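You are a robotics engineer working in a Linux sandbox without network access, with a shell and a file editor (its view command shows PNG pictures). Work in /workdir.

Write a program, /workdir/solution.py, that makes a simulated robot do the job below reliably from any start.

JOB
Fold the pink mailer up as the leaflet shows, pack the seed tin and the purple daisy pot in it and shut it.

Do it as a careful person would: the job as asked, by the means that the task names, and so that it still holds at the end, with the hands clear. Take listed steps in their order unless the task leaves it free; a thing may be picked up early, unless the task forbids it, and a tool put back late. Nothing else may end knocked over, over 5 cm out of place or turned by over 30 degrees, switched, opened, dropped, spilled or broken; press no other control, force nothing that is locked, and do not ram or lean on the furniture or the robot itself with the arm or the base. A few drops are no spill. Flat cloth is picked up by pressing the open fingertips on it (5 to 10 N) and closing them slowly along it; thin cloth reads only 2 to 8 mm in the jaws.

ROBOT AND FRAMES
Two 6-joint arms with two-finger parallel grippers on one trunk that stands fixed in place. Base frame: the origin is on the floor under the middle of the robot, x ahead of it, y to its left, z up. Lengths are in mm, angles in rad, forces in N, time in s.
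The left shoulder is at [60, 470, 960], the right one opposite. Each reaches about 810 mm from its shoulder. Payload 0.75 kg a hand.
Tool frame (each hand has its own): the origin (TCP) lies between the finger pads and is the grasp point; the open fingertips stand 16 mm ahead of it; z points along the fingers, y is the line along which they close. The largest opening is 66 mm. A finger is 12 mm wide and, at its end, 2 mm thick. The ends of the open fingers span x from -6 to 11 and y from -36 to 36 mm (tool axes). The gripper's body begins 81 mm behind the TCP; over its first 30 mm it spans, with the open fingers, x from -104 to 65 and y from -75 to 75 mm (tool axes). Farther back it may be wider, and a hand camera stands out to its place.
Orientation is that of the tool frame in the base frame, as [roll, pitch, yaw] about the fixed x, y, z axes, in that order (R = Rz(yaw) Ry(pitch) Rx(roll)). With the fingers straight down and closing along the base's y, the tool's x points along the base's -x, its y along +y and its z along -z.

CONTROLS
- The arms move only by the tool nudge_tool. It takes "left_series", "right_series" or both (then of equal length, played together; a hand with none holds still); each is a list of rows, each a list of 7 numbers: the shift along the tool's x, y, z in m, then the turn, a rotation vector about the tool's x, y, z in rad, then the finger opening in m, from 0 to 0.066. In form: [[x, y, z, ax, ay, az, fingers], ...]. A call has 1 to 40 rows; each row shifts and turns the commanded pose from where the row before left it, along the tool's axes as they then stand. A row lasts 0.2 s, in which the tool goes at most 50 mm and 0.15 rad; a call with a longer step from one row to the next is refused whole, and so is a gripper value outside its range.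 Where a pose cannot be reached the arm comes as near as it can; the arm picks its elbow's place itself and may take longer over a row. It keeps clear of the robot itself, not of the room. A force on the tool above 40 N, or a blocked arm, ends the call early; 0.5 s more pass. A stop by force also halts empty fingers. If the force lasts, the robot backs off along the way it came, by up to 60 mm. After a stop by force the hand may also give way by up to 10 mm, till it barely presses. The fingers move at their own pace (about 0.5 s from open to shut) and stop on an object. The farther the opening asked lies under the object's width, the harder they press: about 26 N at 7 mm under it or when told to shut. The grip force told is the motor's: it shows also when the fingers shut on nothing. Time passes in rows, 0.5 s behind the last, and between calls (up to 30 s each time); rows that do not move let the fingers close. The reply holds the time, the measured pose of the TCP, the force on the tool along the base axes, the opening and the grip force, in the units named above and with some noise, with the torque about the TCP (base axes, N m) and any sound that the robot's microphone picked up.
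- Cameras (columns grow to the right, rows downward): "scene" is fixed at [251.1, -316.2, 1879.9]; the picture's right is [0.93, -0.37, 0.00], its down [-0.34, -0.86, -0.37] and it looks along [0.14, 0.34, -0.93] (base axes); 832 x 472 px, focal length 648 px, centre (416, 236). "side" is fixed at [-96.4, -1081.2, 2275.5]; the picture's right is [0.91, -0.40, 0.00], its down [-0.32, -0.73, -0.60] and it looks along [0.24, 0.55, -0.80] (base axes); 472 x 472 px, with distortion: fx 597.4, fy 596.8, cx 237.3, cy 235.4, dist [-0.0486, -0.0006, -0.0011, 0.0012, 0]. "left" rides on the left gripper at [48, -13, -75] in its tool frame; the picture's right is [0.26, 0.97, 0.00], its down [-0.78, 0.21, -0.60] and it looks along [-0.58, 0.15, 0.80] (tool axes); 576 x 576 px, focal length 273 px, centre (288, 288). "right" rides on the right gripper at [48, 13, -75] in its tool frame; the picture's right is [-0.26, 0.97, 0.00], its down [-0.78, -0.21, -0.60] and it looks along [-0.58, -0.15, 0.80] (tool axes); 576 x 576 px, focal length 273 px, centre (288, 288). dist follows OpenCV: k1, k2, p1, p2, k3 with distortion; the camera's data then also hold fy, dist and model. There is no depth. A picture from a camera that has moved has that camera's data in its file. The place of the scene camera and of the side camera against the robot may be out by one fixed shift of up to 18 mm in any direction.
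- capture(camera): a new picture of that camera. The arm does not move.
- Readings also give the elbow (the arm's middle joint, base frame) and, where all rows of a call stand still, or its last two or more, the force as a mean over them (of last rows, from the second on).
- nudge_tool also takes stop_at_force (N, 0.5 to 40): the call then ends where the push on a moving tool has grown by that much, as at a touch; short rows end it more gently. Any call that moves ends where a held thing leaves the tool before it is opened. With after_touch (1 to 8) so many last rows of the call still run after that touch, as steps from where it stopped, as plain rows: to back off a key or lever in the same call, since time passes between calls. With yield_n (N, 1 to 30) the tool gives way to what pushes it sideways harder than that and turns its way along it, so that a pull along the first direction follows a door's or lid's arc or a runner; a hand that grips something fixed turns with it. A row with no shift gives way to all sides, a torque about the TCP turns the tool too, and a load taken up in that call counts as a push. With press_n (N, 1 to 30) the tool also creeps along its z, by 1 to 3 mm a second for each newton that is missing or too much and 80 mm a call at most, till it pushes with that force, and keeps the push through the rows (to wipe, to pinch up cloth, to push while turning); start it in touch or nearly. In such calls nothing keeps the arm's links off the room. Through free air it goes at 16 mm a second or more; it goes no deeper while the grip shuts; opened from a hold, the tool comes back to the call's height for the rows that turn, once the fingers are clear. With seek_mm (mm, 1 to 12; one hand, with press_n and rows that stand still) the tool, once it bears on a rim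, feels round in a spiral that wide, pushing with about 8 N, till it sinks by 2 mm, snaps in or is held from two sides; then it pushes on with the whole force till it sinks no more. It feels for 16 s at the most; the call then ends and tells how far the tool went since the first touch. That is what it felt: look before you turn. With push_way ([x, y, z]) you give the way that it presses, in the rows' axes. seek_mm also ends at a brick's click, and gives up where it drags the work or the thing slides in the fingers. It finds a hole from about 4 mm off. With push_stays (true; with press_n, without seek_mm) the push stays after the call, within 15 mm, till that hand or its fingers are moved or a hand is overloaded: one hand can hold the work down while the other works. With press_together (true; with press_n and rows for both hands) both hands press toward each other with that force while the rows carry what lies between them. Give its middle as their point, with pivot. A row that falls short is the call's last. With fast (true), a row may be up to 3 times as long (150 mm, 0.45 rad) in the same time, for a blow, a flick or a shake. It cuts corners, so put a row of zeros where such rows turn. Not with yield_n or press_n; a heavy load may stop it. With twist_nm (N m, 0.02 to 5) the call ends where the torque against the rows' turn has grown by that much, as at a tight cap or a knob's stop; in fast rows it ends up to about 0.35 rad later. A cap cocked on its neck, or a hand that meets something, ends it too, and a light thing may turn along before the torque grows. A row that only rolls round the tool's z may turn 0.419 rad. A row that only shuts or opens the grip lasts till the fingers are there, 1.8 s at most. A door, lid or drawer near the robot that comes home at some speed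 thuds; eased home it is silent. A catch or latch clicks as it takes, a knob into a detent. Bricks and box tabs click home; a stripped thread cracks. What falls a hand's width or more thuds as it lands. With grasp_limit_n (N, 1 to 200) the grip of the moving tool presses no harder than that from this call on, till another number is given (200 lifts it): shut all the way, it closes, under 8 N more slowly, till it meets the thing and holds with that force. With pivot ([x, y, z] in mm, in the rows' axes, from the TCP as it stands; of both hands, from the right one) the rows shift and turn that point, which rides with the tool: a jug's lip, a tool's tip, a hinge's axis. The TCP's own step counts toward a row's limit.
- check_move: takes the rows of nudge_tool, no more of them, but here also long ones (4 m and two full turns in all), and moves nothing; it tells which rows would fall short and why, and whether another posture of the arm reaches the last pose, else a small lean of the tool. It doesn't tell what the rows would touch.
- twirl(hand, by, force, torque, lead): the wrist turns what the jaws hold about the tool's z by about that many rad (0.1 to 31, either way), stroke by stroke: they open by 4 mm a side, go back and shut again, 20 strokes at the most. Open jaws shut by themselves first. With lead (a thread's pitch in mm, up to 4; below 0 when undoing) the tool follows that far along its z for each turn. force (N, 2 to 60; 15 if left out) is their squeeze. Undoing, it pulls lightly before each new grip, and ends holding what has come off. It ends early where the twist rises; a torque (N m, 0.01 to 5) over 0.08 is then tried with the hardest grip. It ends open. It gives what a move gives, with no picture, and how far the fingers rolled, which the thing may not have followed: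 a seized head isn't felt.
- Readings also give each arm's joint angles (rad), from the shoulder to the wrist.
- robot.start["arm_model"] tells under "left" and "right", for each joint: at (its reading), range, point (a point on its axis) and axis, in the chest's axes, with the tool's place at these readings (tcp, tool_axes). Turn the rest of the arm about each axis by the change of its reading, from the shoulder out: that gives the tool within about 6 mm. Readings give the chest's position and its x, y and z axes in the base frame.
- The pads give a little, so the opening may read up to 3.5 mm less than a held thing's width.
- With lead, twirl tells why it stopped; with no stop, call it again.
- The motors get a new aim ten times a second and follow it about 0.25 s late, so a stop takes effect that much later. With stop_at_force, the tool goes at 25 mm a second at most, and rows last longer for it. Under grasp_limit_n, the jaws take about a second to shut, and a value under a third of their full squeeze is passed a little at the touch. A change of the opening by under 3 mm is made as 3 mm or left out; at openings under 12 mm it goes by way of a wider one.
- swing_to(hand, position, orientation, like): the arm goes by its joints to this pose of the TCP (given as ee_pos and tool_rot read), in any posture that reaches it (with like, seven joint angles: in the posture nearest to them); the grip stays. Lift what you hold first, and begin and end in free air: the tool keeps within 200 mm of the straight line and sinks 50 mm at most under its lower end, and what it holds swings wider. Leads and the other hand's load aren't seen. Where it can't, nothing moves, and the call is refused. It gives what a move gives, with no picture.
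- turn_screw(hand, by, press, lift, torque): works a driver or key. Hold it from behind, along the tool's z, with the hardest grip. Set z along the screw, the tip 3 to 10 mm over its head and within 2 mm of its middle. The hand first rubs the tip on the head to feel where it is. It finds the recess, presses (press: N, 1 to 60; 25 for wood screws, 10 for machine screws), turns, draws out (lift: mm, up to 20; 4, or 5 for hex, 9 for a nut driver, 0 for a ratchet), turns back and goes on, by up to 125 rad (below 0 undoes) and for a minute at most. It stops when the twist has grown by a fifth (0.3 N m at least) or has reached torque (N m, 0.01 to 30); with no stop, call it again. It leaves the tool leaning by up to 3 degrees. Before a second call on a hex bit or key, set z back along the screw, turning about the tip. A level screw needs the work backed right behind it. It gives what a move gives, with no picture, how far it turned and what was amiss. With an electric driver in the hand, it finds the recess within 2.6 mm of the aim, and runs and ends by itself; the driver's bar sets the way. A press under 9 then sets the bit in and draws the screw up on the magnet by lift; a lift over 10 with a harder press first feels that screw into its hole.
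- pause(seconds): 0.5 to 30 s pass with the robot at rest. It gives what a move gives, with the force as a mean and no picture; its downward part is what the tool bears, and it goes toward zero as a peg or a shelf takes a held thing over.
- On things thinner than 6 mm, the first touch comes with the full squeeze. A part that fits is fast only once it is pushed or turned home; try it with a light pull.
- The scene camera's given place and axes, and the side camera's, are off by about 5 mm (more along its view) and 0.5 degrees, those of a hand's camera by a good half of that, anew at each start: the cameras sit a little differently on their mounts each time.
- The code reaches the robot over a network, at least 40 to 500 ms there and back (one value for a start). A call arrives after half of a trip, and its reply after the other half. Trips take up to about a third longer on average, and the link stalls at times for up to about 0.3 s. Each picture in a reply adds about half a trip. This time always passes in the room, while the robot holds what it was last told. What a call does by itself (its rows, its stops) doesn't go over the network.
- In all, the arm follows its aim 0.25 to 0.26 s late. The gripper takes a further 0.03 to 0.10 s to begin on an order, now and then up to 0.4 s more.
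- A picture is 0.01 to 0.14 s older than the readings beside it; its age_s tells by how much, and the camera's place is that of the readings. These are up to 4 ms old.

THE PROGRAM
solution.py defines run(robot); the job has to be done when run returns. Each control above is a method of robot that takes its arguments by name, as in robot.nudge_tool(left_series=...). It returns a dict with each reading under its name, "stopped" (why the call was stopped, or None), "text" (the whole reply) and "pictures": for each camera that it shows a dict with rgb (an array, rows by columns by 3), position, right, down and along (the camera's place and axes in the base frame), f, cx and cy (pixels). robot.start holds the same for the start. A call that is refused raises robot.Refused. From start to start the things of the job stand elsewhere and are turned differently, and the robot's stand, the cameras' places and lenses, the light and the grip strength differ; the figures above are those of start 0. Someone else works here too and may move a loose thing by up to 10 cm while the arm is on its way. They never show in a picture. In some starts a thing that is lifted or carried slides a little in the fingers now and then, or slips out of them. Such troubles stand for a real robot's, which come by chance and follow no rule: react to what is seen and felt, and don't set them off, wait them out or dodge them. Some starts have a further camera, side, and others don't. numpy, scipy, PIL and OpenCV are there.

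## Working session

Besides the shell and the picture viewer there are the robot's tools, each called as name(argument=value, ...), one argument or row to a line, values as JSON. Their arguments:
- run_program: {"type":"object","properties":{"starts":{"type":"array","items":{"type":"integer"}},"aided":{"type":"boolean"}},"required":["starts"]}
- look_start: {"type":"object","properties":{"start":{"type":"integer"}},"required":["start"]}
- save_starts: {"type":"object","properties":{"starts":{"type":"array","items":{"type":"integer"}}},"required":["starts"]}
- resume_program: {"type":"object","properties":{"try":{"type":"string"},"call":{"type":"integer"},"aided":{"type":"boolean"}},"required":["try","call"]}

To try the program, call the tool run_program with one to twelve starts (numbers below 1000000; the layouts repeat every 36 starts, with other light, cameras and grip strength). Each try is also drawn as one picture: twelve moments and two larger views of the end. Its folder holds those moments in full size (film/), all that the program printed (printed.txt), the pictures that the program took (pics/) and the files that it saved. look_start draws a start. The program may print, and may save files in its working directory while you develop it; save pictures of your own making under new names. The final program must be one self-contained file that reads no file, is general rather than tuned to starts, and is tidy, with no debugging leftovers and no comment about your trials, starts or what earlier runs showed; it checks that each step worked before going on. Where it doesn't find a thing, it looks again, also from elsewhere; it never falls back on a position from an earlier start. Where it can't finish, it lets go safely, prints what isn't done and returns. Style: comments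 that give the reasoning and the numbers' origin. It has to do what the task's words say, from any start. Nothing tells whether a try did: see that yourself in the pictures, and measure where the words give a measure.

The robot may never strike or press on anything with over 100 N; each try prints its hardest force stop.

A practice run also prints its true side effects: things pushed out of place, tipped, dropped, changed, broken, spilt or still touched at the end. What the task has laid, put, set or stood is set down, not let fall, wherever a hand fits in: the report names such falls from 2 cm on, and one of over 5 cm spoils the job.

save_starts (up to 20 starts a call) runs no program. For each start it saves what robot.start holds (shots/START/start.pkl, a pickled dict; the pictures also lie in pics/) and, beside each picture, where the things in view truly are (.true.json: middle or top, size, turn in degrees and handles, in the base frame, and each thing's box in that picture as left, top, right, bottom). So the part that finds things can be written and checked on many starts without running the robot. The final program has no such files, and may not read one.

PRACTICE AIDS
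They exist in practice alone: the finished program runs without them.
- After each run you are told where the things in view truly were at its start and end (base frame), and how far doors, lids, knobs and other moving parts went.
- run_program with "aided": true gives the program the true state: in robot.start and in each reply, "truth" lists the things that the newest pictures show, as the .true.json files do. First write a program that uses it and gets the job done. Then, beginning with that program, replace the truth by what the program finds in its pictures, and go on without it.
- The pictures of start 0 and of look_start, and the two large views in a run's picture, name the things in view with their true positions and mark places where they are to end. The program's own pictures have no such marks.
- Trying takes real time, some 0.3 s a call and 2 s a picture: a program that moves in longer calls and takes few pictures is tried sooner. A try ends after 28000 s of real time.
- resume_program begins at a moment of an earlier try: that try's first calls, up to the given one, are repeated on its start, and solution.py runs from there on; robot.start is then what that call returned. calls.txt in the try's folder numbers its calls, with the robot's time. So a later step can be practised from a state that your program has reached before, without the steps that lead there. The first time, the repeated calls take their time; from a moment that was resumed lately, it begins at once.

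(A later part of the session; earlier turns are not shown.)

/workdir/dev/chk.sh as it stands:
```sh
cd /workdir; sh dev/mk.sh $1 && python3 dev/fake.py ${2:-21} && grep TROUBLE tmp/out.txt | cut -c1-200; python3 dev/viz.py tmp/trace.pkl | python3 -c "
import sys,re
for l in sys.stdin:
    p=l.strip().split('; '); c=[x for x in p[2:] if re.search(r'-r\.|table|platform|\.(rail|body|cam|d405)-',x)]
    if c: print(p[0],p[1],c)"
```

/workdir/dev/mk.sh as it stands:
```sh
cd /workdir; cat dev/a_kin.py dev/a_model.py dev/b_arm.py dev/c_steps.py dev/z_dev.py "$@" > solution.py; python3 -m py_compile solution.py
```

```bash
cd /workdir; cat dev/e32.py
```

```text
def standby(S,A,h):
    if A.arm[h].push.any(): let_go(A,h,85)
    A.travel(h,Goal(mv(h,-30,215,150),mp(h,-90,60,0),TIP,OPEN))
def front2(S,A):
    S.watch=['front']; v=-62; side_hold(S,A,Rr,F=26); a0=S.ang['front']; d=min(15,64.2*np.sin(np.radians(a0))-2)
    def W(a,F=0,off=0):
        w=np.interp(a,[90,120,150],[66,30,3]); R=pointing(0,np.interp(a,[90,150],[80,68]),-90)
        u,z=arc(a,64.2 if a<80 else 64.2-d,1.4+off); p=vec(-54-u,v,z+1.4)+(d*R[:,2] if a<80 else 0)
        fu,fz=arc(a,-F); return Goal(p,R,pad_tip(1,w),w,(-fu,0,fz) if a<90 else (0,0,-F))
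    g=W(a0); A.travel(L,Goal(g.point+(-10,0,50),g.axes,g.tip,g.width),[g,W(150)]); A.move({L:Goal(g.point+(-10,0,0))},free=True); A.settle(L)
    A.move({L:[W(a0,2)]+[W(a,4) for a in np.linspace(a0+4,60,6)]},step=5); S.show('60',[L])
    A.move({L:[W(70,3),W(79,2),W(90)]}); S.show('90',[L])
    A.move({L:[W(a,(a-90)/9) for a in range(100,141,10)]}); S.show('140',[L])
    A.move({L:W(156,12)},step=5); S.show('156',[L])
    A.move({L:[W(a,(a-90)/9) for a in range(140,89,-10)]+[W(79,0,6),Goal((-80,v,95))]}); S.show('done',[L]); expect(S,front=88); standby(S,A,L); let_go(A,Rr); S.show('end',[L]); S.sync()
def sweep(S,A,h,wall):
    su=1 if wall=='back' else -1; nm=f'{h} {wall} ear'; base=dict(S.ang); S.watch=[nm,wall]
    def E(a,off=4,s=42):
        return Goal(on_panel(nm,{**base,nm:a},su*(54+12),(80+s)*SIDE[h],-off),mp(h,-90-su*np.interp(a,[0,110],[30,-5]),40,0),TIP,0)
    g=E(base[nm],22); A.travel(h,Goal(g.point+mv(h,0,25,15),g.axes,TIP,0),[E(a) for a in(0,50,110)]); A.move({h:g},free=True); A.settle(h)
    for a in(10,25,45,70,95,120): A.move({h:E(a)},step=6); S.show(f'{a}',[h])
    A.move({h:[E(a) for a in(100,80,60,45)]+[E(45,14)]}); S.show('off',[h]); p,R=A.aim(h); A.move({h:Goal(A.tip(h)-40*R[:,2])}); expect(S,**{nm:60}); S.sync()
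def wall_hold(S,A,h,F=16,angle=88):
    R=mp(h,-90,68,180); c=vec(2.5,0,0)
    def P(a,r=45): return on_panel('front',{'front':a},-54-r,36*SIDE[h])
    a=S.ang['front']; A.travel(h,Goal(P(a)-50*R[:,2],R,c,50),[Goal(P(angle))]); A.move({h:Goal(P(a))},free=True)
    A.move({h:Goal(P(angle),width=8)},step=3); A.move({h:Goal(width=0)},rest=2); A.move({h:Goal(push=(0,0,-F))}); S.show('held',[h]); S.sync()
def wall_free(S,A,h):
    A.move({h:Goal(push=(0,0,0))}); A.move({h:Goal(width=45)},rest=2); p,R=A.aim(h); A.move({h:Goal(A.tip(h)-55*R[:,2])}); standby(S,A,h)
def nudge_side(S,A,h):
    S.watch=[h+' outer',h+' top',h+' inner']
    def W(t,F=8):
        p=chain_point(h,0,t,63.8)-(0,0,1.4); return Goal(p,push=F*unit(chain_point(h,0,t,0)-chain_point(h,0,t,60)))
    G=[W(a) for a in (3,6,12,18,26,34,42,50,58,66)]
    friction_lift(S,A,h,mv(h,SIDE_U,218.9,0),mv(h,0,1,0),mp(h,-90,80,-90),G); A.move({h:G}); S.show('66',[h])
    A.move({h:[W(66,0),Goal(W(66).point+mv(h,0,30,8))]}); S.show('off',[h]); expect(S,**{h+' top':10,h+' inner':10})
def side_axes(h,D):
    s=SIDE[h]; D=np.radians(D); z=vec(-.1,-s*np.cos(D),-np.sin(D)); up=vec(0,-s*np.sin(D),np.cos(D)); R=axes_of(z,up)
    return (R,1) if R[0,0]>0 else (axes_of(z,-up),-1)
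def on_inner(h,o,top,inner,r,off): return on_panel(h+' inner',{h+' outer':o,h+' top':top,h+' inner':inner},SIDE_U,(155.1+r)*SIDE[h],-off)
def raise_side(S,A,h):
    o0,p0,t0=(S.ang[f'{h} {k}'] for k in('outer','top','inner')); S.watch=[h+' outer',h+' top',h+' inner']; R,y=side_axes(h,50)
    d=min(20,(on_inner(h,o0,p0,t0,63.8,0)[2]-4)/np.sin(np.radians(72)))
    def G(o,t,back=0):
        if o+t<72: p=on_inner(h,o,p0,t-p0,63.8,1.4+back)+d*R[:,2]-(2+.42*d)*y*R[:,1]
        else: p=on_inner(h,o,p0,t-p0,63.8-d,3+back)
        return Goal(p,R,pad_tip(y,0),0)
    t=p0+t0+14; way=[G(o,t) for o in np.linspace(o0,90,10)]; g=G(o0,p0+t0); p=g.point+mv(h,0,14,0)
    A.travel(h,Goal(p-40*R[:,2],R,g.tip,0),way); A.move({h:Goal(p)},free=True); A.settle(h); A.move({h:g},step=6)
    A.move({h:way}); S.show('up',[h]); A.move({h:way[-2:4:-1]+[G(35,t-10,15)]}); S.show('off',[h]); expect(S,**{h+' outer':46})
def roll(S,A,h):
    s=SIDE[h]; o0,p0,t0=(S.ang[f'{h} {k}'] for k in('outer','top','inner')); S.watch=[h+' outer',h+' top',h+' inner']
    def G(o,top,inner,r,back=0):
        t=top+inner; D=np.interp(o+t,[75,130,180,270],[38,48,50,87]); R,y=side_axes(h,D)
        p=on_inner(h,o,top,inner,r,np.interp(o+t,[72,130,270],[3.4,2.4,1.4])+back)
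        w=np.clip((84.8+np.interp(t,[60,110],[10,0])-s*p[1])/np.sin(np.radians(D)),20 if t<150 else 0,OPEN)
        return Goal(p,R,pad_tip(y,w),w)
    up=[G(o,p0,t0+3,14) for o in np.linspace(o0,91,5)]
    way=[(91,25,38,15),(91,45,42,17),(91,65,46,20),(90,80,52,24),(90,88,62,29),(90,90,76,35),(90,90,88,40)]
    g=G(o0,p0,t0,14,12); A.travel(h,Goal(g.point-30*g.axes[:,2],g.axes,g.tip,g.width),up+[G(*x) for x in way]); A.move({h:g},free=True); A.settle(h)
    A.move({h:up},step=10); S.show('up',[h]); S.keep('up')
    for x in way: A.move({h:G(*x)},step=6); S.show(str(x),[h])
    A.move({h:Goal(width=0,tip=TIP)},rest=4); S.show('shut',[h]); S.keep('shut')
    A.move({h:Goal(width=24)},rest=3); S.show('open',[h]); A.move({h:Goal(A.tip(h)+(0,0,70))}); S.show('off',[h]); standby(S,A,h)
def regrip(S,A,h): standby(S,A,h); wall_hold(S,A,h)
def wing_at(h,th,la,om,w=None,beta=20,at=(165,100),push=None):
    Q,t=panel_poses({'back':th,'lid':la,h+' wing':om})[h+' wing']
    return Goal(Q@vec(at[0],at[1]*SIDE[h],0)+t,Q@mp(h,-90-beta,0,-90),vec(2.5,0,0),w,push)
def right_back(S,A,h):
    S.watch=['back','front','left top','left inner']; th,la,om=S.ang['back'],S.ang['lid'],S.ang[h+' wing']
    g=wing_at(h,th,la,om,45); A.travel(h,Goal(g.point-55*g.axes[:,2],g.axes,g.tip,45),[g,wing_at(h,92,0,0)]); A.move({h:g},free=True); A.move({h:Goal(width=0)},rest=3); S.show('wing')
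    for a in(82,86,90,92): A.move({h:wing_at(h,a,0,0)},step=4); S.show(f'back{a}')
def free(S,A):
    A.move({L:Goal(width=0,push=(0,0,-6))},grasp_limit_n=5,rest=3); S.show('light',[L]); wall_free(S,A,Rr); S.show('free')
def down(S,A):
    for w,F in((0,10),(0,16),(0,24)):
        A.move({L:Goal(width=w,push=(0,0,-F))},rest=3); S.show(f'w{w} F{F}',[L])
    A.move({L:Goal(width=0)},rest=3,grasp_limit_n=200); S.show('hard',[L])
    A.move({L:Goal(width=24,push=(0,0,0))},rest=3); S.show('open',[L])
def holder(S,A):
    standby(S,A,L); hold(A,Rr,(-10,-45),mp(Rr,-90,50,0),22); S.sync()
def raise_side(S,A,h):
    S.watch=[h+' outer',h+' top',h+' inner']; t0=S.ang[h+' top']+S.ang[h+' inner']; d=min(17,63.8*np.sin(np.radians(t0))-3); R=mp(h,-90,80,-90); y=SIDE[h]
    def W(t,F=0):
        w=np.interp(t,[50,78],[50,10]); return Goal(on_inner(h,0,0,t,63.8,1.4)+d*R[:,2],R,pad_tip(y,w),w,F*unit(on_inner(h,0,0,t,0,0)-on_inner(h,0,0,t,60,0)))
    def P(o,t): return Goal(on_inner(h,o,0,t-o,63.8-d,0),mp(h,-90,t,-90),TIP,0)
    g=W(t0); A.move({h:[Goal(g.point+mv(h,0,16,30),R,g.tip,g.width),Goal(g.point+mv(h,0,12,0))]},free=True)
    A.move({h:[W(t0,2)]+[W(t,3) for t in np.linspace(t0+4,60,6)]+[W(70,1),W(79)]},step=6); S.show('79',[h])
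    A.move({h:Goal(width=0,tip=TIP)},rest=2); S.show('pinch',[h])
    A.move({h:[P(o,np.interp(o,[0,60,88],[80,90,108])) for o in np.linspace(0,88,12)]}); S.show('up',[h])
    A.move({h:[P(70,95),P(50,80)]}); A.move({h:Goal(width=30)},rest=2); p,R=A.aim(h); A.move({h:Goal(A.tip(h)-35*R[:,2])}); S.show('off',[h]); expect(S,**{h+' outer':46})
def cap(S,A,h,D=30):
    s=SIDE[h]; o0,p0,t0=(S.ang[f'{h} {k}'] for k in('outer','top','inner')); S.watch=[h+' outer',h+' top',h+' inner','back','front']; R,y=side_axes(h,D)
    def G(o,top,lift=0,F=0):
        c=on_inner(h,o,top,0,0,0); n=y*R[:,1]; p=c+(1.4+lift)*n+9*R[:,2]
        a=np.radians(o); out=vec(0,s*np.sin(a),-np.cos(a)); w=np.clip(((p-vec(0,83.4*s,1.4))@out-1.8)/(n@out),10,OPEN)
        return Goal(p,R,pad_tip(y,w),w,(0,0,-F))
    g=G(o0,p0,22); way=[G(o,p0,np.interp(o,[o0,80,90],[22,16,8])) for o in np.linspace(o0,90,6)]
    A.travel(h,Goal(g.point-40*R[:,2],R,g.tip,g.width),way); A.move({h:g},free=True); A.settle(h)
    A.move({h:way},step=8); S.show('up',[h])
    for top,F in((30,0),(45,0),(60,2),(75,4),(90,6),(90,12),(90,20)): A.move({h:G(90,top,0,F)},step=3); S.show(f'{top} {F}',[h])
def tuck_in(S,A,h):
    o=OTHER[h]; s=SIDE[h]; wall_free(S,A,o); S.show('free')
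    R=side_axes(o,52)[0]; A.travel(o,Goal(vec(-10,-5*s,75),R,TIP,0),[Goal(vec(-10,74*s,18))]); A.move({o:Goal(vec(-10,25*s,25))},free=True); S.show('in',[o])
    for v,z,F in((50,20,0),(62,17,0),(70,16,0),(74,16,2),(74,16,8)): A.move({o:Goal(vec(-10,v*s,z),push=(0,F*s,0))},step=5); S.show(f'v{v}')
    A.move({o:[Goal(vec(-10,45*s,25),push=(0,0,0)),Goal(vec(-10,10*s,75))]}); S.show('out',[o])
def earsH(S,A,h):
    standby(S,A,h); floor_hold(S,A,OTHER[h],-25*SIDE[h]); sweep(S,A,h,'back'); pinch_over(S,A,h,f'{h} back ear',(54+30,79.85*SIDE[h]),22,26)
    sweep(S,A,h,'front'); pinch_over(S,A,h,f'{h} front ear',(-54-30,79.85*SIDE[h]),22,26); standby(S,A,h)
def wing_hold(S,A,h,F=6,angle=86):
    S.watch=['back']; th,la,om=S.ang['back'],S.ang['lid'],S.ang[h+' wing']
    g=wing_at(h,th,la,om,45); A.travel(h,Goal(g.point-55*g.axes[:,2],g.axes,g.tip,45),[g,wing_at(h,92,0,0)]); A.move({h:g},free=True)
    A.move({h:wing_at(h,angle,0,0,8)},step=3); A.move({h:Goal(width=0)},rest=2); A.move({h:Goal(push=(0,0,-F))}); S.show('held',[h]); S.sync()
def ear(S,A,h,wall): pinch_over(S,A,h,f'{h} {wall} ear',((1 if wall=='back' else -1)*(54+30),79.85*SIDE[h]),22,26)
def earsR(S,A):
    standby(S,A,Rr); wing_hold(S,A,L); ear(S,A,Rr,'back'); wall_free(S,A,L); wall_hold(S,A,L); ear(S,A,Rr,'front')
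def leaning(h,D,lean=.05):
    s=SIDE[h]; D=np.radians(D); z=vec(lean,-s*np.cos(D),-np.sin(D)); up=vec(0,-s*np.sin(D),np.cos(D)); R=axes_of(z,up)
    return (R,1) if R[0,0]>0 else (axes_of(z,-up),-1)
def nudge_side(S,A,h):
    S.watch=[h+' outer',h+' top',h+' inner']; R,y=leaning(h,80)
    def W(t,F=8):
        p=chain_point(h,0,t,63.8)-(0,0,1.4); return Goal(p,push=F*unit(chain_point(h,0,t,0)-chain_point(h,0,t,60)))
    G=[W(a) for a in (3,6,12,18,26,34,42,50,58,66)]; edge=mv(h,SIDE_U,218.9,0); out=mv(h,0,1,0)
    A.travel(h,Goal(edge+9*out+(0,0,45),R,pad_tip(-y),OPEN),[Goal(edge)]+G); A.move({h:Goal(edge+9*out+(0,0,6))},free=True); A.settle(h)
    A.move({h:[Goal(edge+6*out),Goal(push=(0,0,-10))]},step=3); S.show('table',[h]); z=vec(0,0,A.tip(h)[2])
    A.move({h:[Goal(edge+6*out+z,push=(0,0,-6)),Goal(edge+z,push=-11*out+(0,0,-6))]},step=3); S.show('edge',[h])
    A.move({h:G}); S.show('66',[h])
    A.move({h:[W(66,0),Goal(W(66).point+mv(h,0,30,8))]}); S.show('off',[h]); expect(S,**{h+' top':1,h+' inner':26})
def raise_side(S,A,h):
    S.watch=[h+' outer',h+' top',h+' inner']; t0=S.ang[h+' top']+S.ang[h+' inner']; d=min(17,63.8*np.sin(np.radians(t0))-3); R,y=leaning(h,80); y=-y
    def W(t,F=0):
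        w=np.interp(t,[50,78],[50,10]); return Goal(on_inner(h,0,0,t,63.8,1.4)+d*R[:,2],R,pad_tip(y,w),w,F*unit(on_inner(h,0,0,t,0,0)-on_inner(h,0,0,t,60,0)))
    def P(o,t): return Goal(on_inner(h,o,0,t-o,63.8-d,0),leaning(h,t)[0],TIP,0)
    g=W(t0); A.move({h:[Goal(g.point+mv(h,0,16,30),R,g.tip,g.width),Goal(g.point+mv(h,0,12,0))]},free=True)
    A.move({h:[W(t0,2)]+[W(t,3) for t in np.linspace(t0+4,60,6)]+[W(70,1),W(79)]},step=6); S.show('79',[h])
    A.move({h:Goal(width=0,tip=TIP)},rest=2); S.show('pinch',[h])
    A.move({h:[P(o,np.interp(o,[0,82],[80,88])) for o in np.linspace(0,82,12)]}); S.show('up',[h])
    A.move({h:[P(65,80),P(45,70)]}); A.move({h:Goal(width=30)},rest=2); p,R=A.aim(h); A.move({h:Goal(A.tip(h)-35*R[:,2])}); S.show('off',[h]); expect(S,**{h+' outer':43})
def upright(h,lean=.15):
    R=axes_of(vec(lean,0,-1),vec(0,1,0)); return R if R[0,0]>0 else R@yawed(np.pi)
def clamp(S,A,h):
    S.watch=['back','front',h+' back ear',h+' front ear']; R=upright(h); o=OTHER[h]
    A.travel(h,Goal(mv(h,2,76,90),R,TIP,36),[Goal(mv(h,5,80,2))]); A.move({h:Goal(mv(h,14,77,16))},free=True); A.settle(h); S.show('over',[h])
    A.move({h:Goal(mv(h,14,79.85,16),width=0)},grasp_limit_n=3,rest=6); S.show('light',[h])
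    A.move({h:Goal(mv(h,5,79.85,8))},step=3); S.show('slid',[h])
    A.move({h:[Goal(mv(h,5,79.85,2.5)),Goal(push=(0,0,-6))]},step=3); S.show('down',[h])
    A.move({h:Goal(push=(0,0,-18))},grasp_limit_n=200,rest=2); S.show('hard',[h])
    wall_free(S,A,o); S.show('free',[h]); S.sync(); expect(S,back=90,front=90)
def cap(S,A,h,D=30,u=15):
    s=SIDE[h]; o0,p0,t0=(S.ang[f'{h} {k}'] for k in('outer','top','inner')); S.watch=[h+' outer',h+' top',h+' inner','back','front']; R=mp(h,-72,D,0)
    def G(o,off=4): p=on_inner(h,o,p0,t0,8,off); return Goal((u,*p[1:]),R,TIP,0)
    way=[G(o) for o in np.linspace(o0,90,6)]; g=G(o0,14)
    A.travel(h,Goal(g.point-30*R[:,2],R,TIP,0),way); A.move({h:g},free=True); A.settle(h)
    A.move({h:way},step=8); S.show('up',[h])
    for v,z,F in((80,80,0),(75,78,0),(69,75,2),(64,71,4),(64,70,8),(64,70,14)): A.move({h:Goal(mv(h,u,v,z),push=mv(h,0,-F/4,-F))},step=3); S.show(f'{v} {F}',[h])
def unclamp(S,A,h):
    A.move({h:Goal(push=(0,0,0))}); A.move({h:Goal(width=14)},rest=2); A.move({h:Goal(A.tip(h)-85*A.aim(h)[1][:,2])}); S.show('free')
def tuck_in(S,A,h,u=-22):
    o=OTHER[h]; s=SIDE[h]; R=side_axes(o,52)[0]
    def G(a,F=0): v,z=arc(a,46,-4); return Goal(mv(h,u,76.5-v,66.2-z),R,TIP,0,mv(h,0,F,0))
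    G=lambda a,F=0:Goal(mv(h,u,76.5-46*np.cos(np.radians(a))-3.5*np.sin(np.radians(a)),66.2-46*np.sin(np.radians(a))+5*np.cos(np.radians(a))),R,TIP,0,mv(h,0,F,0))
    A.travel(o,Goal(mv(h,u,15,95),R,TIP,0),[G(90)]); A.move({o:[G(a) for a in(0,20,40,55)]},free=True); S.show('in')
    for a,F in((70,0),(80,0),(86,0),(90,0),(90,3),(90,8)): A.move({o:G(a,F)},step=5); S.show(f'a{a} {F}')
    A.move({o:[G(70),G(45),Goal(mv(h,u,15,95))]}); S.show('out',[o]); let_go(A,h); S.show('off',[h])

def need(S,name,lo,hi):
    if type(S.robot).__name__!='Fake' and name not in S.stale and not lo<=S.ang[name]<=hi: raise Trouble(f'{name} is {S.ang[name]}')
def earsR(S,A):
    earsH(S,A,Rr); need(S,'right back ear',90,110); need(S,'right front ear',90,110)
def lid_back(S,A,h):
    need(S,'back',86,93); need(S,'front',86,93); S.watch=['lid',h+' wing']; th,la,om=S.ang['back'],S.ang['lid'],S.ang[h+' wing']
    g=wing_at(h,th,la,om,45); A.travel(h,Goal(g.point-55*g.axes[:,2],g.axes,g.tip,45),[g,wing_at(h,90,-34,-10)]); A.move({h:g},free=True); A.move({h:Goal(width=0)},rest=2)
    A.move({h:[wing_at(h,90,a,-14) for a in(-8,-16,-24,-34)]}); S.show('bent',[h]); A.move({h:[wing_at(h,90,a,-3) for a in(-24,-14)]})
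    A.move({h:Goal(width=45)},rest=2); p,R=A.aim(h); A.move({h:Goal(A.tip(h)-55*R[:,2])}); S.show('off',[h]); expect(S,lid=-12,left_wing=0)
def tilted(A,o,p,R,deg):
    s=SIDE[o]; Q=turn((-s*np.radians(deg),0,0)); c=vec(0,83.4*s,0); return Goal(c+Q@(p-c),Q@R,TIP,None,(0,0,0))
def cap(S,A,h,u=15):
    s=SIDE[h]; o=OTHER[h]; S.watch=[h+' outer',h+' top',h+' inner']; p0,R0=A.aim(o); p0=p0+R0@TIP
    def G(a):
        R=mp(h,-78,np.interp(a,[40,90],[38,30]),0); c,n=np.cos(np.radians(a)),np.sin(np.radians(a))
        if a<=60: return Goal(mv(h,u,83.4+135.5*c-34*.5+4*.87,1.4+135.5*n-34*.87-4*.5),R,TIP,0)
        r=np.interp(a,[60,90],[101.5,80]); return Goal(mv(h,u,83.4+r*c+4*n,1.4+r*n-4*c),R,TIP,0)
< truncated lines 184-220 >
...t':f,'back':b},su*(54+55),(79.85+37)*SIDE[h]) for w,su in(('front',-1),('back',1)))
        return Goal((P+Q)/2+(0,0,up),R,c,float(np.clip(Q[0]-P[0]-12-less,0,OPEN)),(0,0,-F))
    g=G(f0,b0,0,14); A.travel(h,Goal(g.point-25*R[:,2],R,c,g.width),[G(90,90)]); A.move({h:g},free=True); A.settle(h); S.show('over',[h])
    A.move({h:[G(f0,b0),G(f0,b0,5)]},step=4); S.show('touch',[h]); m=max(f0,b0)
    for a in(m,84,88,92): A.move({h:G(a,a,6)},step=3,rest=1); S.show(f'{a}',[h])
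    A.move({h:[G(92,92,8,-1,6),G(92,92,14,-1,6)]},step=3,rest=1); S.show('tight',[h]); expect(S,front=91,back=91); need(S,'front',86,95); need(S,'back',86,95); S.sync()
def cap(S,A,h,u=15):
    S.watch=[h+' outer',h+' top',h+' inner','front','back']; G=lambda a:flap_goal(h,a)
    A.move({h:[G(a) for a in(60,68,76,84,90)]}); S.show('90',[h]); need(S,h+' outer',70,95)
    for v,z,F in((80,80,0),(75,78,0),(69,75,2),(64,71,4),(64,70,8),(64,70,14)): A.move({h:Goal(mv(h,u,v,z),push=mv(h,0,-F/4,-F))},step=3); S.show(f'{v} {F}',[h])
    expect(S,**{h+' outer':90,h+' top':90,h+' inner':10}); need(S,h+' top',70,120)
def unpress(S,A,h):
    A.move({h:[Goal(push=(0,0,0)),Goal(A.tip(h)+(0,0,15))]}); S.show('free')
def take(S,A): standby(S,A,L); wall_hold(S,A,Rr)

def cap(S,A,h,u=15):
    S.watch=[h+' outer',h+' top',h+' inner','front','back']; G=lambda a:flap_goal(h,a)
    A.move({h:[G(a) for a in(60,68,76)]}); S.show('76',[h]); A.move({h:[G(a) for a in(84,90)]}); S.show('90',[h]); need(S,h+' outer',70,95)
    for v,z,F in((80,80,0),(75,78,0),(69,75,2),(64,71,4),(64,70,8),(64,70,14)): A.move({h:Goal(mv(h,u,v,z),push=mv(h,0,-F/4,-F))},step=3); S.show(f'{v} {F}',[h])
    need(S,h+' top',55,130); S.keep('pressed')
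    A.move({h:[Goal(mv(h,u,70,80),push=(0,0,0)),Goal(mv(h,u,110,85)),Goal(mv(h,u,160,80))]}); S.show('off',[h]); expect(S,**{h+' outer':48,h+' top':48,h+' inner':5})
def roll(S,A,h):
    s=SIDE[h]; o0,p0,t0=(S.ang[f'{h} {k}'] for k in('outer','top','inner')); S.watch=[h+' outer',h+' top',h+' inner','back']
    def G(o,top,inner,r,back=0):
        t=top+inner; D=np.interp(o+t,[75,130,180,270],[38,48,50,87]); R,y=side_axes(h,D)
        p=on_inner(h,o,top,inner,r,np.interp(o+t,[72,130,270],[3.4,2.4,1.4])+back)
        w=np.clip((84.8+np.interp(t,[60,110,160],[10,4,0])-s*p[1])/np.sin(np.radians(D)),20 if t<150 else 0,OPEN)
        return Goal(p,R,pad_tip(y,w),w)
    up=[G(o,p0,t0+3,14) for o in np.linspace(o0,91,5)]
    way=[(91,70,10,15),(91,90,12,17),(91,95,30,22),(90,95,50,28),(90,93,70,34),(90,90,80,38),(90,90,88,40)]
    g=G(o0,p0,t0,14,12); A.travel(h,Goal(g.point-30*g.axes[:,2],g.axes,g.tip,g.width),up+[G(*x) for x in way]); A.move({h:g},free=True); A.settle(h)
    A.move({h:up},step=10); S.show('up',[h]); S.keep('up')
    for x in way: A.move({h:G(*x)},step=6); S.show(str(x),[h])
    S.keep('down')
    A.move({h:Goal(width=0,tip=TIP)},rest=4); S.show('shut',[h]); S.keep('shut')
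    A.move({h:Goal(width=24)},rest=3); S.show('open',[h]); A.move({h:Goal(A.tip(h)+(0,0,70))}); S.show('off',[h])

SIDE_U=-6
def roll_goal(h,o,top,inner,r,F=0,w=None):
    s=SIDE[h]; t=top+inner; D=np.interp(o+t,[90,130,180,270],[36,42,50,87]); R,y=side_axes(h,D)
    p=on_inner(h,o,top,inner,r,np.interp(o+t,[72,130,270],[3.4,2.4,1.4])); n=on_inner(h,o,top,inner,r,0)-on_inner(h,o,top,inner,r,1)
    if w is None: w=np.clip((84.8+np.interp(t,[60,110,160],[10,4,0])-s*p[1])/np.sin(np.radians(D)),20 if t<150 else 0,OPEN)
    return Goal(p,R,pad_tip(y,w),w,F*n)
def roll(S,A,h):
    S.watch=[h+' outer',h+' top',h+' inner','back']; G=lambda *a:roll_goal(h,*a)
    A.move({h:[flap_goal(h,a) for a in(60,68,76,82)]}); S.show('82',[h])
    A.move({h:G(84,3,3,13,0,0)}); S.show('turned',[h]); A.move({h:G(91,8,5,13,1)},step=6); S.show('up',[h]); S.keep('up')
    for x in [(91,20,8,12,4),(91,40,8,12,4),(91,60,8,12,4),(91,80,8,12,4),(91,100,8,13,4),(91,100,30,22,3),(90,95,50,28,2),(90,93,70,34,2),(90,90,80,38,1),(90,90,88,40,0)]: A.move({h:G(*x)},step=6); S.show(str(x),[h])
    S.keep('down')
    A.move({h:Goal(width=0,tip=TIP)},rest=4); S.show('shut',[h]); S.keep('shut')
    A.move({h:Goal(width=24)},rest=3); S.show('open',[h]); A.move({h:Goal(A.tip(h)+(0,0,70))}); S.show('off',[h])

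def brk(S,A,h,u=15):
    S.watch=[h+' outer',h+' top',h+' inner']
    def G(top,F=2,off=4): p=on_inner(h,91,top,8,13,off); return Goal((u,*p[1:]),mp(h,-78,np.interp(top,[20,90],[30,46]),0),TIP,0,F*(on_inner(h,91,top,8,13,0)-on_inner(h,91,top,8,13,1)))
    A.move({h:[flap_goal(h,a) for a in(60,68,76,84)]}); A.move({h:[G(10),G(25),G(45)]},step=6); S.show('45',[h]); A.move({h:[G(60),G(75)]},step=6); S.show('75',[h]); A.move({h:G(92)},step=6); S.show('92',[h]); need(S,h+' top',60,120)
    A.move({h:[G(70,0),G(50,0),Goal(mv(h,u,110,85)),Goal(mv(h,u,160,80))]}); S.show('off',[h]); expect(S,**{h+' outer':50,h+' top':48,h+' inner':3})
def jaws(h,D,lean=.08):
    s=SIDE[h]; D=np.radians(D); z=vec(lean,-s*np.cos(D),-np.sin(D)); up=vec(0,-s*np.sin(D),np.cos(D)); R=axes_of(z,up)
    return (R,1) if R[0,0]>0 else (axes_of(z,-up),-1)
SIDE_U=12
def vroll(S,A,h):
    s=SIDE[h]; o0,p0,t0=(S.ang[f'{h} {k}'] for k in('outer','top','inner')); S.watch=[h+' outer',h+' top',h+' inner']
    def G(o,top,inner,r,D,off=2.4,w=None,down=0):
        R,y=jaws(h,D); p=on_inner(h,o,top,inner,r,off); n=-y*R[:,1]
        if w is None: w=(84.8-s*p[1])/np.sin(np.radians(D)) if D<90 else (mv(h,p[0],84.8,67)-p)@n
        return Goal(p-(0,0,down),R,pad_tip(y,w),w)
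    up=[G(o,p0,t0+3,22,70,5,45) for o in np.linspace(o0,91,4)]
    way=[(91,80,15,22,72,2.4,40),(91,78,35,23,82,2.4,36),(91,74,55,24,92,2,30),(90,72,75,26,100,1.4),(90,72,90,28,101,1.4),(90,72,100,29,101,1.4),(90,72,108,30,101,1.4)]
    g=G(o0,p0,t0,22,70,30,45); A.travel(h,g,up+[G(*x) for x in way]); A.settle(h)
    A.move({h:up},step=10); S.show('up',[h]); S.keep('up')
    for x in way: A.move({h:G(*x)},step=6); S.show(str(x),[h])
    S.keep('down'); A.move({h:Goal(width=0,tip=TIP)},grasp_limit_n=5,rest=5); S.show('light',[h])
    for z in(4,4,4,4): A.move({h:Goal(A.aim(h)[0]+A.aim(h)[1]@TIP-(0,0,z))},step=2); S.show('drag',[h])
    S.keep('dragged'); A.move({h:Goal(width=34)},rest=3,grasp_limit_n=200); S.show('open',[h]); A.move({h:Goal(A.tip(h)+(0,0,70))}); S.show('off',[h])
def vroll(S,A,h):
    s=SIDE[h]; S.watch=[h+' outer',h+' top',h+' inner']
    def G(o,top,inner,r,D,off=2.4,w=None,down=0):
        R,y=jaws(h,D); p=on_inner(h,o,top,inner,r,off); n=-y*R[:,1]
        if w is None: w=(84.8-s*p[1])/np.sin(np.radians(D)) if D<90 else (mv(h,p[0],84.8,67)-p)@n
        return Goal(p-(0,0,down),R,pad_tip(y,w),w)
    way=[(91,80,15,22,72,2.4,40),(91,78,35,23,82,2.4,36),(91,80,50,30,88,2),(90,84,62,44,90,2),(90,86,68,58,90,2)]
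    for x in way: A.move({h:G(*x)},step=6); S.show(str(x),[h])
    S.keep('low')
    for x in [(90,84,78,58,90,1.4),(90,76,91,58,90,1.4),(90,68,105,58,90,1.4),(90,64,114,58,90,1.4),(90,64,117,58,90,1.4)]: A.move({h:G(*x)},step=3); S.show(str(x),[h])
    S.keep('in'); A.move({h:Goal(width=0,tip=TIP)},grasp_limit_n=4,rest=5); S.show('light',[h])
    for z in(3,3): A.move({h:Goal(A.aim(h)[0]+A.aim(h)[1]@TIP-(0,0,z))},step=2); S.show('drag',[h])
    S.keep('dragged'); A.move({h:Goal(width=24)},rest=3,grasp_limit_n=200); S.show('open',[h]); A.move({h:Goal(A.tip(h)+(0,0,70))}); S.show('off',[h])
def ridge(S,A,h):
    S.sync(); S.watch=[h+' outer',h+' top',h+' inner']; R,y=jaws(h,80)
    A.move({h:Goal(mv(h,12,78.5,85),R,TIP,0)},free=True,rest=2); A.settle(h); A.move({h:Goal(mv(h,12,78.5,70))},step=4); S.show('on',[h])
    for F in(4,8,14,22): A.move({h:Goal(mv(h,12,78.5,68),push=(0,0,-F))},step=2,rest=1); S.show(f'F{F}',[h]); print(A.text[:300].replace('\n',' | '))
    let_go(A,h,30); S.show('off',[h])
def unhold(S,A):
    A.move({Rr:Goal(push=(0,0,0))}); A.move({Rr:Goal(width=40)},rest=2); S.show('open'); A.move({Rr:Goal(A.tip(Rr)-60*A.aim(Rr)[1][:,2])}); S.show('off'); S.capture(camera='scene')

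def scoop_goal(h,a,D=44):
    D=38; R,y=jaws(h,D,.2); R=R@yawed(-SIDE[h]*np.radians(np.interp(a,[24,88],[102,80]))); f=np.radians(max(a,D+22)); d=np.interp(a,[60,88],[34,50]); a=np.radians(a)
    return Goal(mv(h,SIDE_U,83.4+135.5*np.cos(a)-d*np.cos(f)+3*np.sin(f),1.4+135.5*np.sin(a)-d*np.sin(f)-3*np.cos(f)),R,pad_tip(y,0),0)
def fold_goal(h,o,top,inner,r,D,off=2.4,w=None,roll=0):
    R,y=jaws(h,D); R=R@yawed(-SIDE[h]*np.radians(roll)); p=on_inner(h,o,top,inner,r,off)
    if w is None: w=(85.3-SIDE[h]*p[1])/np.sin(np.radians(D))
    return Goal(p,R,pad_tip(y,w),w)
def side(S,A,h):
    o=OTHER[h]; S.watch=[h+' outer',h+' top',h+' inner']; p0,R0=A.aim(o); p0=p0+R0@TIP; A.arm[o].tip=TIP; G=lambda a:scoop_goal(h,a); F=lambda *a:fold_goal(h,*a)
    over=[F(*x) for x in((91,15,8,13,44,4.5,0,70),(91,35,8,13,56,4.5,0,45),(91,55,8,13,68,3.5,0,20),(91,70,8,14,74,3,28),(91,82,10,16,76))]
    down=[F(*x) for x in((91,80,30,21,82),(91,80,50,30,88,2),(90,84,62,42,90,2),(90,86,68,54,90,2))]
    home=[F(*x) for x in((90,84,78,54,90,1.4),(90,76,91,54,90,1.4),(90,68,105,54,90,1.4),(90,64,115,54,90,1.4))]
    g=G(20); A.travel(h,Goal(mv(h,SIDE_U,240,35),g.axes,g.tip,0),[G(a) for a in(20,60,88)]+over+down+home); A.move({h:Goal(mv(h,SIDE_U,232,9))},free=True); A.settle(h)
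    A.move({o:tilted(A,o,p0,R0,10)},step=6); S.show('tilt')
    A.move({h:[Goal(mv(h,SIDE_U,203,9)),G(24)]},step=8); S.show('lifted',[h])
    A.move({o:[tilted(A,o,p0,R0,0),Goal(push=(0,0,-14))],h:[G(30),G(36)]},step=6); S.show('level'); S.sync()
    A.move({h:[G(a) for a in(44,52,60,68,76,82,88)]}); S.show('88',[h]); need(S,h+' outer',70,95); S.keep('up')
    A.move({h:over},step=6); S.show('over',[h]); A.move({h:down},step=6); S.show('down',[h]); S.keep('low')
    for g in home: A.move({h:g},step=3); S.show('home',[h])
    S.keep('in'); A.move({h:Goal(width=0,tip=TIP)},grasp_limit_n=6,rest=5); S.show('light',[h])
    for z in(4,4,4): A.move({h:Goal(A.aim(h)[0]+A.aim(h)[1]@TIP-(0,0,z))},step=2); S.show('drag',[h])
    S.keep('dragged'); A.move({h:Goal(width=24)},rest=3,grasp_limit_n=200); S.show('open',[h]); A.move({h:Goal(A.tip(h)-80*A.aim(h)[1][:,2])}); S.show('off',[h]); need(S,h+' inner',85,125)
    A.move({h:Goal(mv(h,4,79.5,85),None,TIP,5)},free=True,rest=2); A.settle(h); A.move({h:[Goal(mv(h,4,79.5,69)),Goal(push=(0,0,-12))]},step=3,rest=1); S.show('pressed',[h]); let_go(A,h,30); S.show('off',[h])
def unhold(S,A,h):
    A.move({h:Goal(push=(0,0,0))}); A.move({h:Goal(width=40)},rest=2); A.move({h:Goal(A.tip(h)-70*A.aim(h)[1][:,2])}); S.show('off'); standby(S,A,h); S.sync()
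def swap(S,A): S.sync(); standby(S,A,Rr); A.move({L:Goal(A.tip(L)+(0,30,30))}); wall_hold(S,A,L,angle=90)

def resync(S,A):
    for h,a in A.arm.items():
        p,R=forward(h,a.q_told); A.swing(h,p,R); a.trim[:]=0
def pack(S,A):
    h=Rr; A.move({h:Goal(A.tip(h)+(0,0,50))}); resync(S,A); standby(S,A,L); S.sync()
    for name,D,H,at,az,dip,low in(('seed tin',50,18,(-5,-19),0,79,8),('purple daisy pot',42,36,(19,26),20,66,22)):
        c=to_box(A,*S.things[name]['centre'][:2]); R0=pointing(10,dip,180); R1=pointing(az,dip,180); P=vec(*at,2.8+low)
        way=[Goal(c+(0,0,45)+(0,-20,0)),Goal(vec(90,-235,70)),Goal(vec(-30,-200,100),R1),Goal(vec(-30,P[1],85+low)),Goal(P+(-8,0,78)),Goal(P+(0,0,6))]
        A.travel(h,Goal(c+(0,0,H+35),R0,TIP,OPEN),[Goal(c+(0,0,low))]+way); A.settle(h); A.move({h:Goal(c+(0,0,low))},free=True); S.show('at',[h])
        A.move({h:Goal(width=20)},rest=5,grasp_limit_n=12); w=A.arm[h].opening; S.show('grip',[h])
        A.move({h:way[:-1]},free=True); A.settle(h); S.show('over',[h]); A.move({h:way[-1]},step=12); A.move({h:Goal(P+(0,0,-1.5))},step=3); S.show('down',[h]); print(to_box(A,*S.things[name]['centre']))
        A.move({h:Goal(width=w+7)},rest=3,grasp_limit_n=200); S.show('open',[h])
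        A.move({h:Goal(A.tip(h)+(-12,0,90))},step=12); S.show('off',[h]); print(to_box(A,*S.things[name]['centre']))
    standby(S,A,h); S.sync()
def tuck_goal(h,lam,tau,w=None):
    Q,t=panel_poses({'back':90,'lid':lam,'tuck':tau})['tuck']
    return Goal(Q@vec(262,57*SIDE[h],0)+t,Q@mp(h,-112,0,TR),vec(2.5,0,0),w)
TR=-90
def wing_push(h,lam,om,off=4):
    return Goal(on_panel(h+' wing',{'back':90,'lid':lam,h+' wing':om},181,100*SIDE[h],-off),mp(h,-90-np.interp(om,[0,110],[12,-10]),20,0),TIP,0)
def flaps(S,A,h,roll):
    o=OTHER[h]; S.watch=['lid','tuck',o+' wing']; g=tuck_goal(h,S.ang['lid']+S.ang['back']-90,S.ang['tuck'],50); way=[tuck_goal(h,-6,a) for a in range(0,121,15)]
    A.travel(h,Goal(g.point-45*g.axes[:,2],g.axes,g.tip,50),way if roll else [g]); A.move({h:g},free=True); A.move({h:tuck_goal(h,-6,S.ang['tuck'],0)},rest=3); S.show('pinched',[h])
    if roll: A.move({h:way}); S.show('rolled',[h]); A.move({h:way[-2:3:-1]}); expect(S,tuck=60)
    E=lambda om,off=4:wing_push(o,-6,om,off); g=E(S.ang[o+' wing'],22)
    A.travel(o,Goal(g.point+mv(o,0,50,10),g.axes,TIP,0),[E(a) for a in(0,60,120)]); A.move({o:g},free=True)
    A.move({o:[E(a) for a in range(0,121,15)]}); S.show('swept',[o]); A.move({o:[E(a) for a in(100,80,60,45)]+[E(45,14)]}); A.move({o:Goal(A.tip(o)+mv(o,0,45,10))}); S.show('off',[o]); expect(S,**{o+' wing':60})
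    A.move({h:Goal(width=40)},rest=2); A.move({h:Goal(A.tip(h)-55*A.aim(h)[1][:,2])}); S.show('free',[h]); S.sync()
def wings_in(S,A):
    S.watch=['lid','tuck','left wing','right wing']; lam=S.ang['lid']+S.ang['back']-90
    for h in SIDE:
        g=wing_push(h,lam,S.ang[h+' wing'],22); A.travel(h,g,[wing_push(h,0,110),wing_push(h,48,110)])
    A.settle(L,Rr)
    A.move({h:[wing_push(h,lam,a) for a in(S.ang[h+' wing'],80,95,106)] for h in SIDE},step=8); S.show('in')
    for a in(10,24,36,48): A.move({h:wing_push(h,a,106) for h in SIDE},step=6); S.show(f'{a}')
    A.move({h:Goal(A.tip(h)+mv(h,0,35,12)) for h in SIDE},step=8); S.show('off'); expect(S,lid=45,left_wing=90,right_wing=90); S.sync()
def tuck_push(h,lam,tau,off=3.5,r=28):
    return Goal(on_panel('tuck',{'back':90,'lid':lam,'tuck':tau},223.7+r,-10*SIDE[h]*0,-off),mp(h,-25,48,0),TIP,0)
def shut(S,A,h):
    S.watch=['lid','tuck']; lam,tau=S.ang['lid']+S.ang['back']-90,S.ang['tuck']; standby(S,A,OTHER[h])
    way=[(lam,tau),(lam,80),(lam+1,100),(max(lam+2,50),118),(57,120),(63,116),(69,110)]
    A.travel(h,tuck_push(h,lam,tau,25),[tuck_push(h,*x) for x in way]); A.settle(h)
    for x in way: A.move({h:tuck_push(h,*x)},step=6); S.show(str(x),[h])
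    A.move({h:Goal(A.tip(h)+(-20,0,6))},step=6); S.show('let',[h]); S.keep('entered')
    def top(a,off=3): return Goal(on_panel('lid',{'back':90,'lid':a},208,0,-off))
    A.move({h:[Goal(A.tip(h)+(0,0,60)),top(62,20)]}); A.move({h:[top(a) for a in(66,74,82)]},step=5); S.show('82',[h]); A.move({h:top(90)},step=3); S.show('90',[h])
    A.move({h:Goal(push=(0,0,-10))},rest=2); S.show('pressed',[h]); let_go(A,h,60); S.show('off',[h]); A.take(S.pause(seconds=10)); S.capture(camera='scene'); S.show('end',[h])
def run(robot):
    S,A=begin(robot,'054_start21/unhold')
    steps(S,A,('pack',pack),('flapsL',flaps,L,True),('flapsR',flaps,Rr,False),('wings',wings_in),('shut',shut,Rr))
```

```bash
cd /workdir; sed -n 184,222p dev/e32.py | cut -c1-260; sh dev/chk.sh dev/e32.py; cat tmp/out.txt | cut -c1-220
```

```text
    R=mp(h,-78,38,0); A.travel(h,Goal(mv(h,u,240,30),R,TIP,0),[G(a) for a in(20,60,90)]); A.move({h:Goal(mv(h,u,232,9))},free=True); A.settle(h)
    A.move({o:tilted(A,o,p0,R0,10)},step=6); S.show('tilt')
    A.move({h:Goal(mv(h,u,203,9))},step=8); S.show('under',[h]); A.move({h:G(24)},step=8); S.show('lifted',[h])
    A.move({o:[tilted(A,o,p0,R0,0),Goal(push=(0,0,-14))],h:[G(30),G(36)]},step=6); S.show('level')
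    A.move({h:[G(a) for a in(44,52,60)]}); S.show('60',[h]); A.move({h:[G(a) for a in(68,76,84,90)]}); S.show('90',[h]); need(S,h+' outer',70,95)
    for v,z,F in((80,80,0),(75,78,0),(69,75,2),(64,71,4),(64,70,8),(64,70,14)): A.move({h:Goal(mv(h,u,v,z),push=mv(h,0,-F/4,-F))},step=3); S.show(f'{v} {F}',[h])
    need(S,h+' top',70,120)

def clamp(S,A,h):
    S.watch=['back','front',h+' back ear',h+' front ear']; R=upright(h,.36); o=OTHER[h]
    A.travel(h,Goal(mv(h,-8,76,92),R,TIP,36),[Goal(mv(h,5,80,2))]); A.move({h:Goal(mv(h,12,77,21))},free=True); A.settle(h); S.show('over',[h])
    A.move({h:Goal(mv(h,12,79.85,21),width=0)},grasp_limit_n=3,rest=6); S.show('light',[h])
    A.move({h:Goal(mv(h,7,79.85,8))},step=3); S.show('slid',[h])
    A.move({h:[Goal(mv(h,6,79.85,2.5)),Goal(push=(0,0,-6))]},step=3); S.show('down',[h])
    A.move({h:Goal(push=(0,0,-16))},grasp_limit_n=200,rest=2); S.show('hard',[h])
    wall_free(S,A,o); S.show('free',[h]); S.sync(); expect(S,back=90,front=90)

def lid_back(S,A,h):
    S.watch=['lid',h+' wing']; th,la,om=S.ang['back'],S.ang['lid'],S.ang[h+' wing']
    g=wing_at(h,th,la,om,45); A.travel(h,Goal(g.point-55*g.axes[:,2],g.axes,g.tip,45),[g,wing_at(h,90,-34,-10)]); A.move({h:g},free=True); A.move({h:Goal(width=0)},rest=2)
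    A.move({h:[wing_at(h,90,a,-14) for a in(-8,-16,-24,-38)]}); S.show('bent',[h]); A.move({h:[wing_at(h,86,a,-3) for a in(-24,-14)]})
    A.move({h:Goal(width=45)},rest=2); p,R=A.aim(h); A.move({h:Goal(A.tip(h)-55*R[:,2])}); S.show('off',[h]); expect(S,lid=-12,left_wing=0,back=78)
def flap_goal(h,a,u=15):
    R=mp(h,-78,np.interp(a,[40,90],[38,30]),0); c,n=np.cos(np.radians(a)),np.sin(np.radians(a))
    if a<=60: return Goal(mv(h,u,83.4+135.5*c-34*.5+4*.87,1.4+135.5*n-34*.87-4*.5),R,TIP,0)
    r=np.interp(a,[60,90],[101.5,80]); return Goal(mv(h,u,83.4+r*c+4*n,1.4+r*n-4*c),R,TIP,0)
def under(S,A,h,u=15):
    o=OTHER[h]; S.watch=[h+' outer',h+' top',h+' inner']; p0,R0=A.aim(o); p0=p0+R0@TIP; A.arm[o].tip=TIP; G=lambda a:flap_goal(h,a)
    R=mp(h,-78,38,0); A.travel(h,Goal(mv(h,u,240,30),R,TIP,0),[G(a) for a in(20,60,90)]+[roll_goal(h,*x) for x in((84,3,3,13),(91,60,8,12),(90,95,50,28),(90,90,88,40))]); A.move({h:Goal(mv(h,u,232,9))},free=True); A.settle(h)
    A.move({o:tilted(A,o,p0,R0,10)},step=6); S.show('tilt')
    A.move({h:Goal(mv(h,u,203,9))},step=8); S.show('under',[h]); A.move({h:G(24)},step=8); S.show('lifted',[h])
    A.move({o:[tilted(A,o,p0,R0,0),Goal(push=(0,0,-14))],h:[G(30),G(36)]},step=6); S.show('level')
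    A.move({h:[G(a) for a in(44,52)]}); S.show('52',[h]); expect(S,**{h+' outer':52}); need(S,h+' outer',35,70); S.sync()
def ear_press(S,A,h):
    S.watch=['back','front',h+' back ear',h+' front ear']; R=mp(h,-84,26,0); c=vec(10,0,3); f0,b0=S.ang['front'],S.ang['back']
    def G(f,b,F=0,up=0,less=0):
        P,Q=(on_panel(f'{h} {w} ear',{**S.ang,'front':f,'back':b},su*(54+55),(79.85+37)*SIDE[h]) for w,su in(('front',-1),('back',1)))
        return Goal((P+Q)/2+(0,0,up),R,c,float(np.clip(Q[0]-P[0]-12-less,0,OPEN)),(0,0,-F))
    g=G(f0,b0,0,14); A.travel(h,Goal(g.point-25*R[:,2],R,c,g.width),[G(90,90)]); A.move({h:g},free=True); A.settle(h); S.show('over',[h])
PATH 304 {'r.fing-1-right wing': -3}
PATH 305 {'r.fing-1-right wing': -4}
PATH 365 {'r.fing+1-tuck': -15, 'r.fing-1-tuck': -16}
dry ok 64 140.8
363 90 ['r.rail-tuck 2']
364 pressed ['r.rail-tuck 2']
-- pack
305 at |r [  65.1 -185.     8. ] e[0. 0. 0.] F[0 1 0] front=90 back=89 lid=-10 LO=89 LT=81 LI=98 LFE=90 LBE=90 RO=90 RT=81 RI=98 RFE=90 RBE=90 RW=-1
306 grip |r [  65.1 -185.     8. ] e[-0. -0.  0.] F[0 1 0] w20.0
307 over |r [-13.  -19.   88.8] e[ 0. -0.  0.] F[0 1 0] w20.0
309 down |r [ -5.  -19.    9.3] e[-0.  0.  0.] F[0 1 0] w20.0
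[  65.1 -185.     9. ]
310 open |r [ -5.  -19.    9.3] e[-0. -0.  0.] F[0 1 0] w27.0
311 off |r [-17.  -19.   99.3] e[0. 0. 0.] F[0 1 0] w27.0
[  65.1 -185.     9. ]
313 at |r [ 216.8 -171.4   22. ] e[-0.  0.  0.] F[0 1 0]
314 grip |r [ 216.8 -171.4   22. ] e[-0.  0.  0.] F[0 1 0] w20.0
315 over |r [ 11.   26.  102.8] e[0. 0. 0.] F[0 1 0] w20.0
317 down |r [19.  26.  23.3] e[ 0. -0. -0.] F[0 1 0] w20.0
[ 216.8 -171.4   18. ]
318 open |r [19.  26.  23.3] e[-0. -0. -0.] F[0 1 0] w27.0
319 off |r [  7.   26.  113.3] e[0. 0. 0.] F[0 1 0] w27.0
[ 216.8 -171.4   18. ]
CHECKPOINT pack 320
-- flapsL
323 pinched |l [ 68.9  57.  208.6] e[-0. -0.  0.] F[0 0 0] lid? tuck? RW?
324 rolled |l [ 30.   57.  154.9] e[ 0. -0. -0.] F[0 0 0] lid? tuck? RW?
328 swept |r [ 34.4 -61.5 130.8] e[ 0. -0. -0.] F[0 1 0] tuck=60 lid? tuck? RW?
330 off |r [  50.6 -146.7  139.1] e[0. 0. 0.] F[0 1 0] lid? tuck? RW?
332 free |l [ 17.3 108.  205.1] e[ 0.  0. -0.] F[0 0 0] w40.0 RW=60 lid? tuck? RW?
CHECKPOINT flapsL 332
-- flapsR
335 pinched |r [ 34. -57. 193.] e[ 0. -0.  0.] F[0 1 0] lid? tuck? LW?
338 swept |l [ 34.4  61.5 130.8] e[-0.  0.  0.] F[0 0 0] lid? tuck? LW?
340 off |l [ 50.6 146.7 139.1] e[-0. -0.  0.] F[0 0 0] lid? tuck? LW?
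342 free |r [  17.3 -108.   205.1] e[-0. -0. -0.] F[0 1 0] w40.0 LW=60 lid? tuck? LW?
CHECKPOINT flapsR 342
-- wings
345 in |l [ 38.6  68.1 132.7] e[-0.  0.  0.] F[0 0 0] |r [ 38.6 -68.1 132.7] e[-0.  0.  0.] F[0 1 0] lid? tuck? LW? RW?
346 10 |l [ 15.6  68.1 122.6] e[ 0.  0. -0.] F[0 0 0] |r [ 15.6 -68.1 122.6] e[-0. -0.  0.] F[0 1 0] lid? tuck? LW? RW?
347 24 |l [  3.2  68.1 111.6] e[ 0.  0. -0.] F[0 0 0] |r [  3.2 -68.1 111.6] e[ 0. -0.  0.] F[0 1 0] lid? tuck? LW? RW?
348 36 |l [ -5.1  68.1 100.1] e[-0.  0. -0.] F[0 0 0] |r [ -5.1 -68.1 100.1] e[0. 0. 0.] F[0 1 0] lid? tuck? LW? RW?
349 48 |l [-10.8  68.1  87.1] e[-0.  0.  0.] F[0 0 0] |r [-10.8 -68.1  87.1] e[-0. -0. -0.] F[0 1 0] lid? tuck? LW? RW?
350 off |l [-10.8 103.1  99.1] e[-0.  0. -0.] F[0 0 0] |r [ -10.8 -103.1   99.1] e[ 0. -0.  0.] F[0 1 0] lid? tuck? LW? RW?
CHECKPOINT wings 350
-- shut
353 (44.30000000000001, 60) |r [-47.1  -0.  137.8] e[-0.  0.  0.] F[0 1 0] lid=45 LW=90 RW=90 lid? tuck?
354 (44.30000000000001, 80) |r [-44.2   0.  128.4] e[ 0. -0. -0.] F[0 1 0] lid? tuck?
355 (45.30000000000001, 100) |r [-39.2   0.  119. ] e[ 0. -0. -0.] F[0 1 0] lid? tuck?
356 (50, 118) |r [-35.4   0.  107. ] e[-0.  0.  0.] F[0 1 0] lid? tuck?
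357 (57, 120) |r [-38.8   0.   95.6] e[ 0. -0.  0.] F[0 1 0] lid? tuck?
358 (63, 116) |r [-43.3  -0.   86. ] e[-0. -0.  0.] F[0 1 0] lid? tuck?
359 (69, 110) |r [-47.7   0.   76. ] e[0. 0. 0.] F[0 1 0] lid? tuck?
360 let |r [-67.7   0.   82. ] e[ 0.  0. -0.] F[0 1 0] lid? tuck?
CHECKPOINT entered 360
362 82 |r [-33.7   0.   81.8] e[0. 0. 0.] F[0 1 0] lid? tuck?
363 90 |r [-35.    0.   69.4] e[0. 0. 0.] F[0 1 0] lid? tuck?
364 pressed |r [-35.   -0.   69.4] e[ 0.  0. -0.] F[0 1 0] lid? tuck?
365 off |r [-35.   -0.  129.4] e[ 0. -0.  0.] F[0 1 0] lid? tuck?
367 end |r [-35.   -0.  129.4] e[ 0. -0.  0.] F[0 1 0] lid? tuck?
CHECKPOINT shut 367
```

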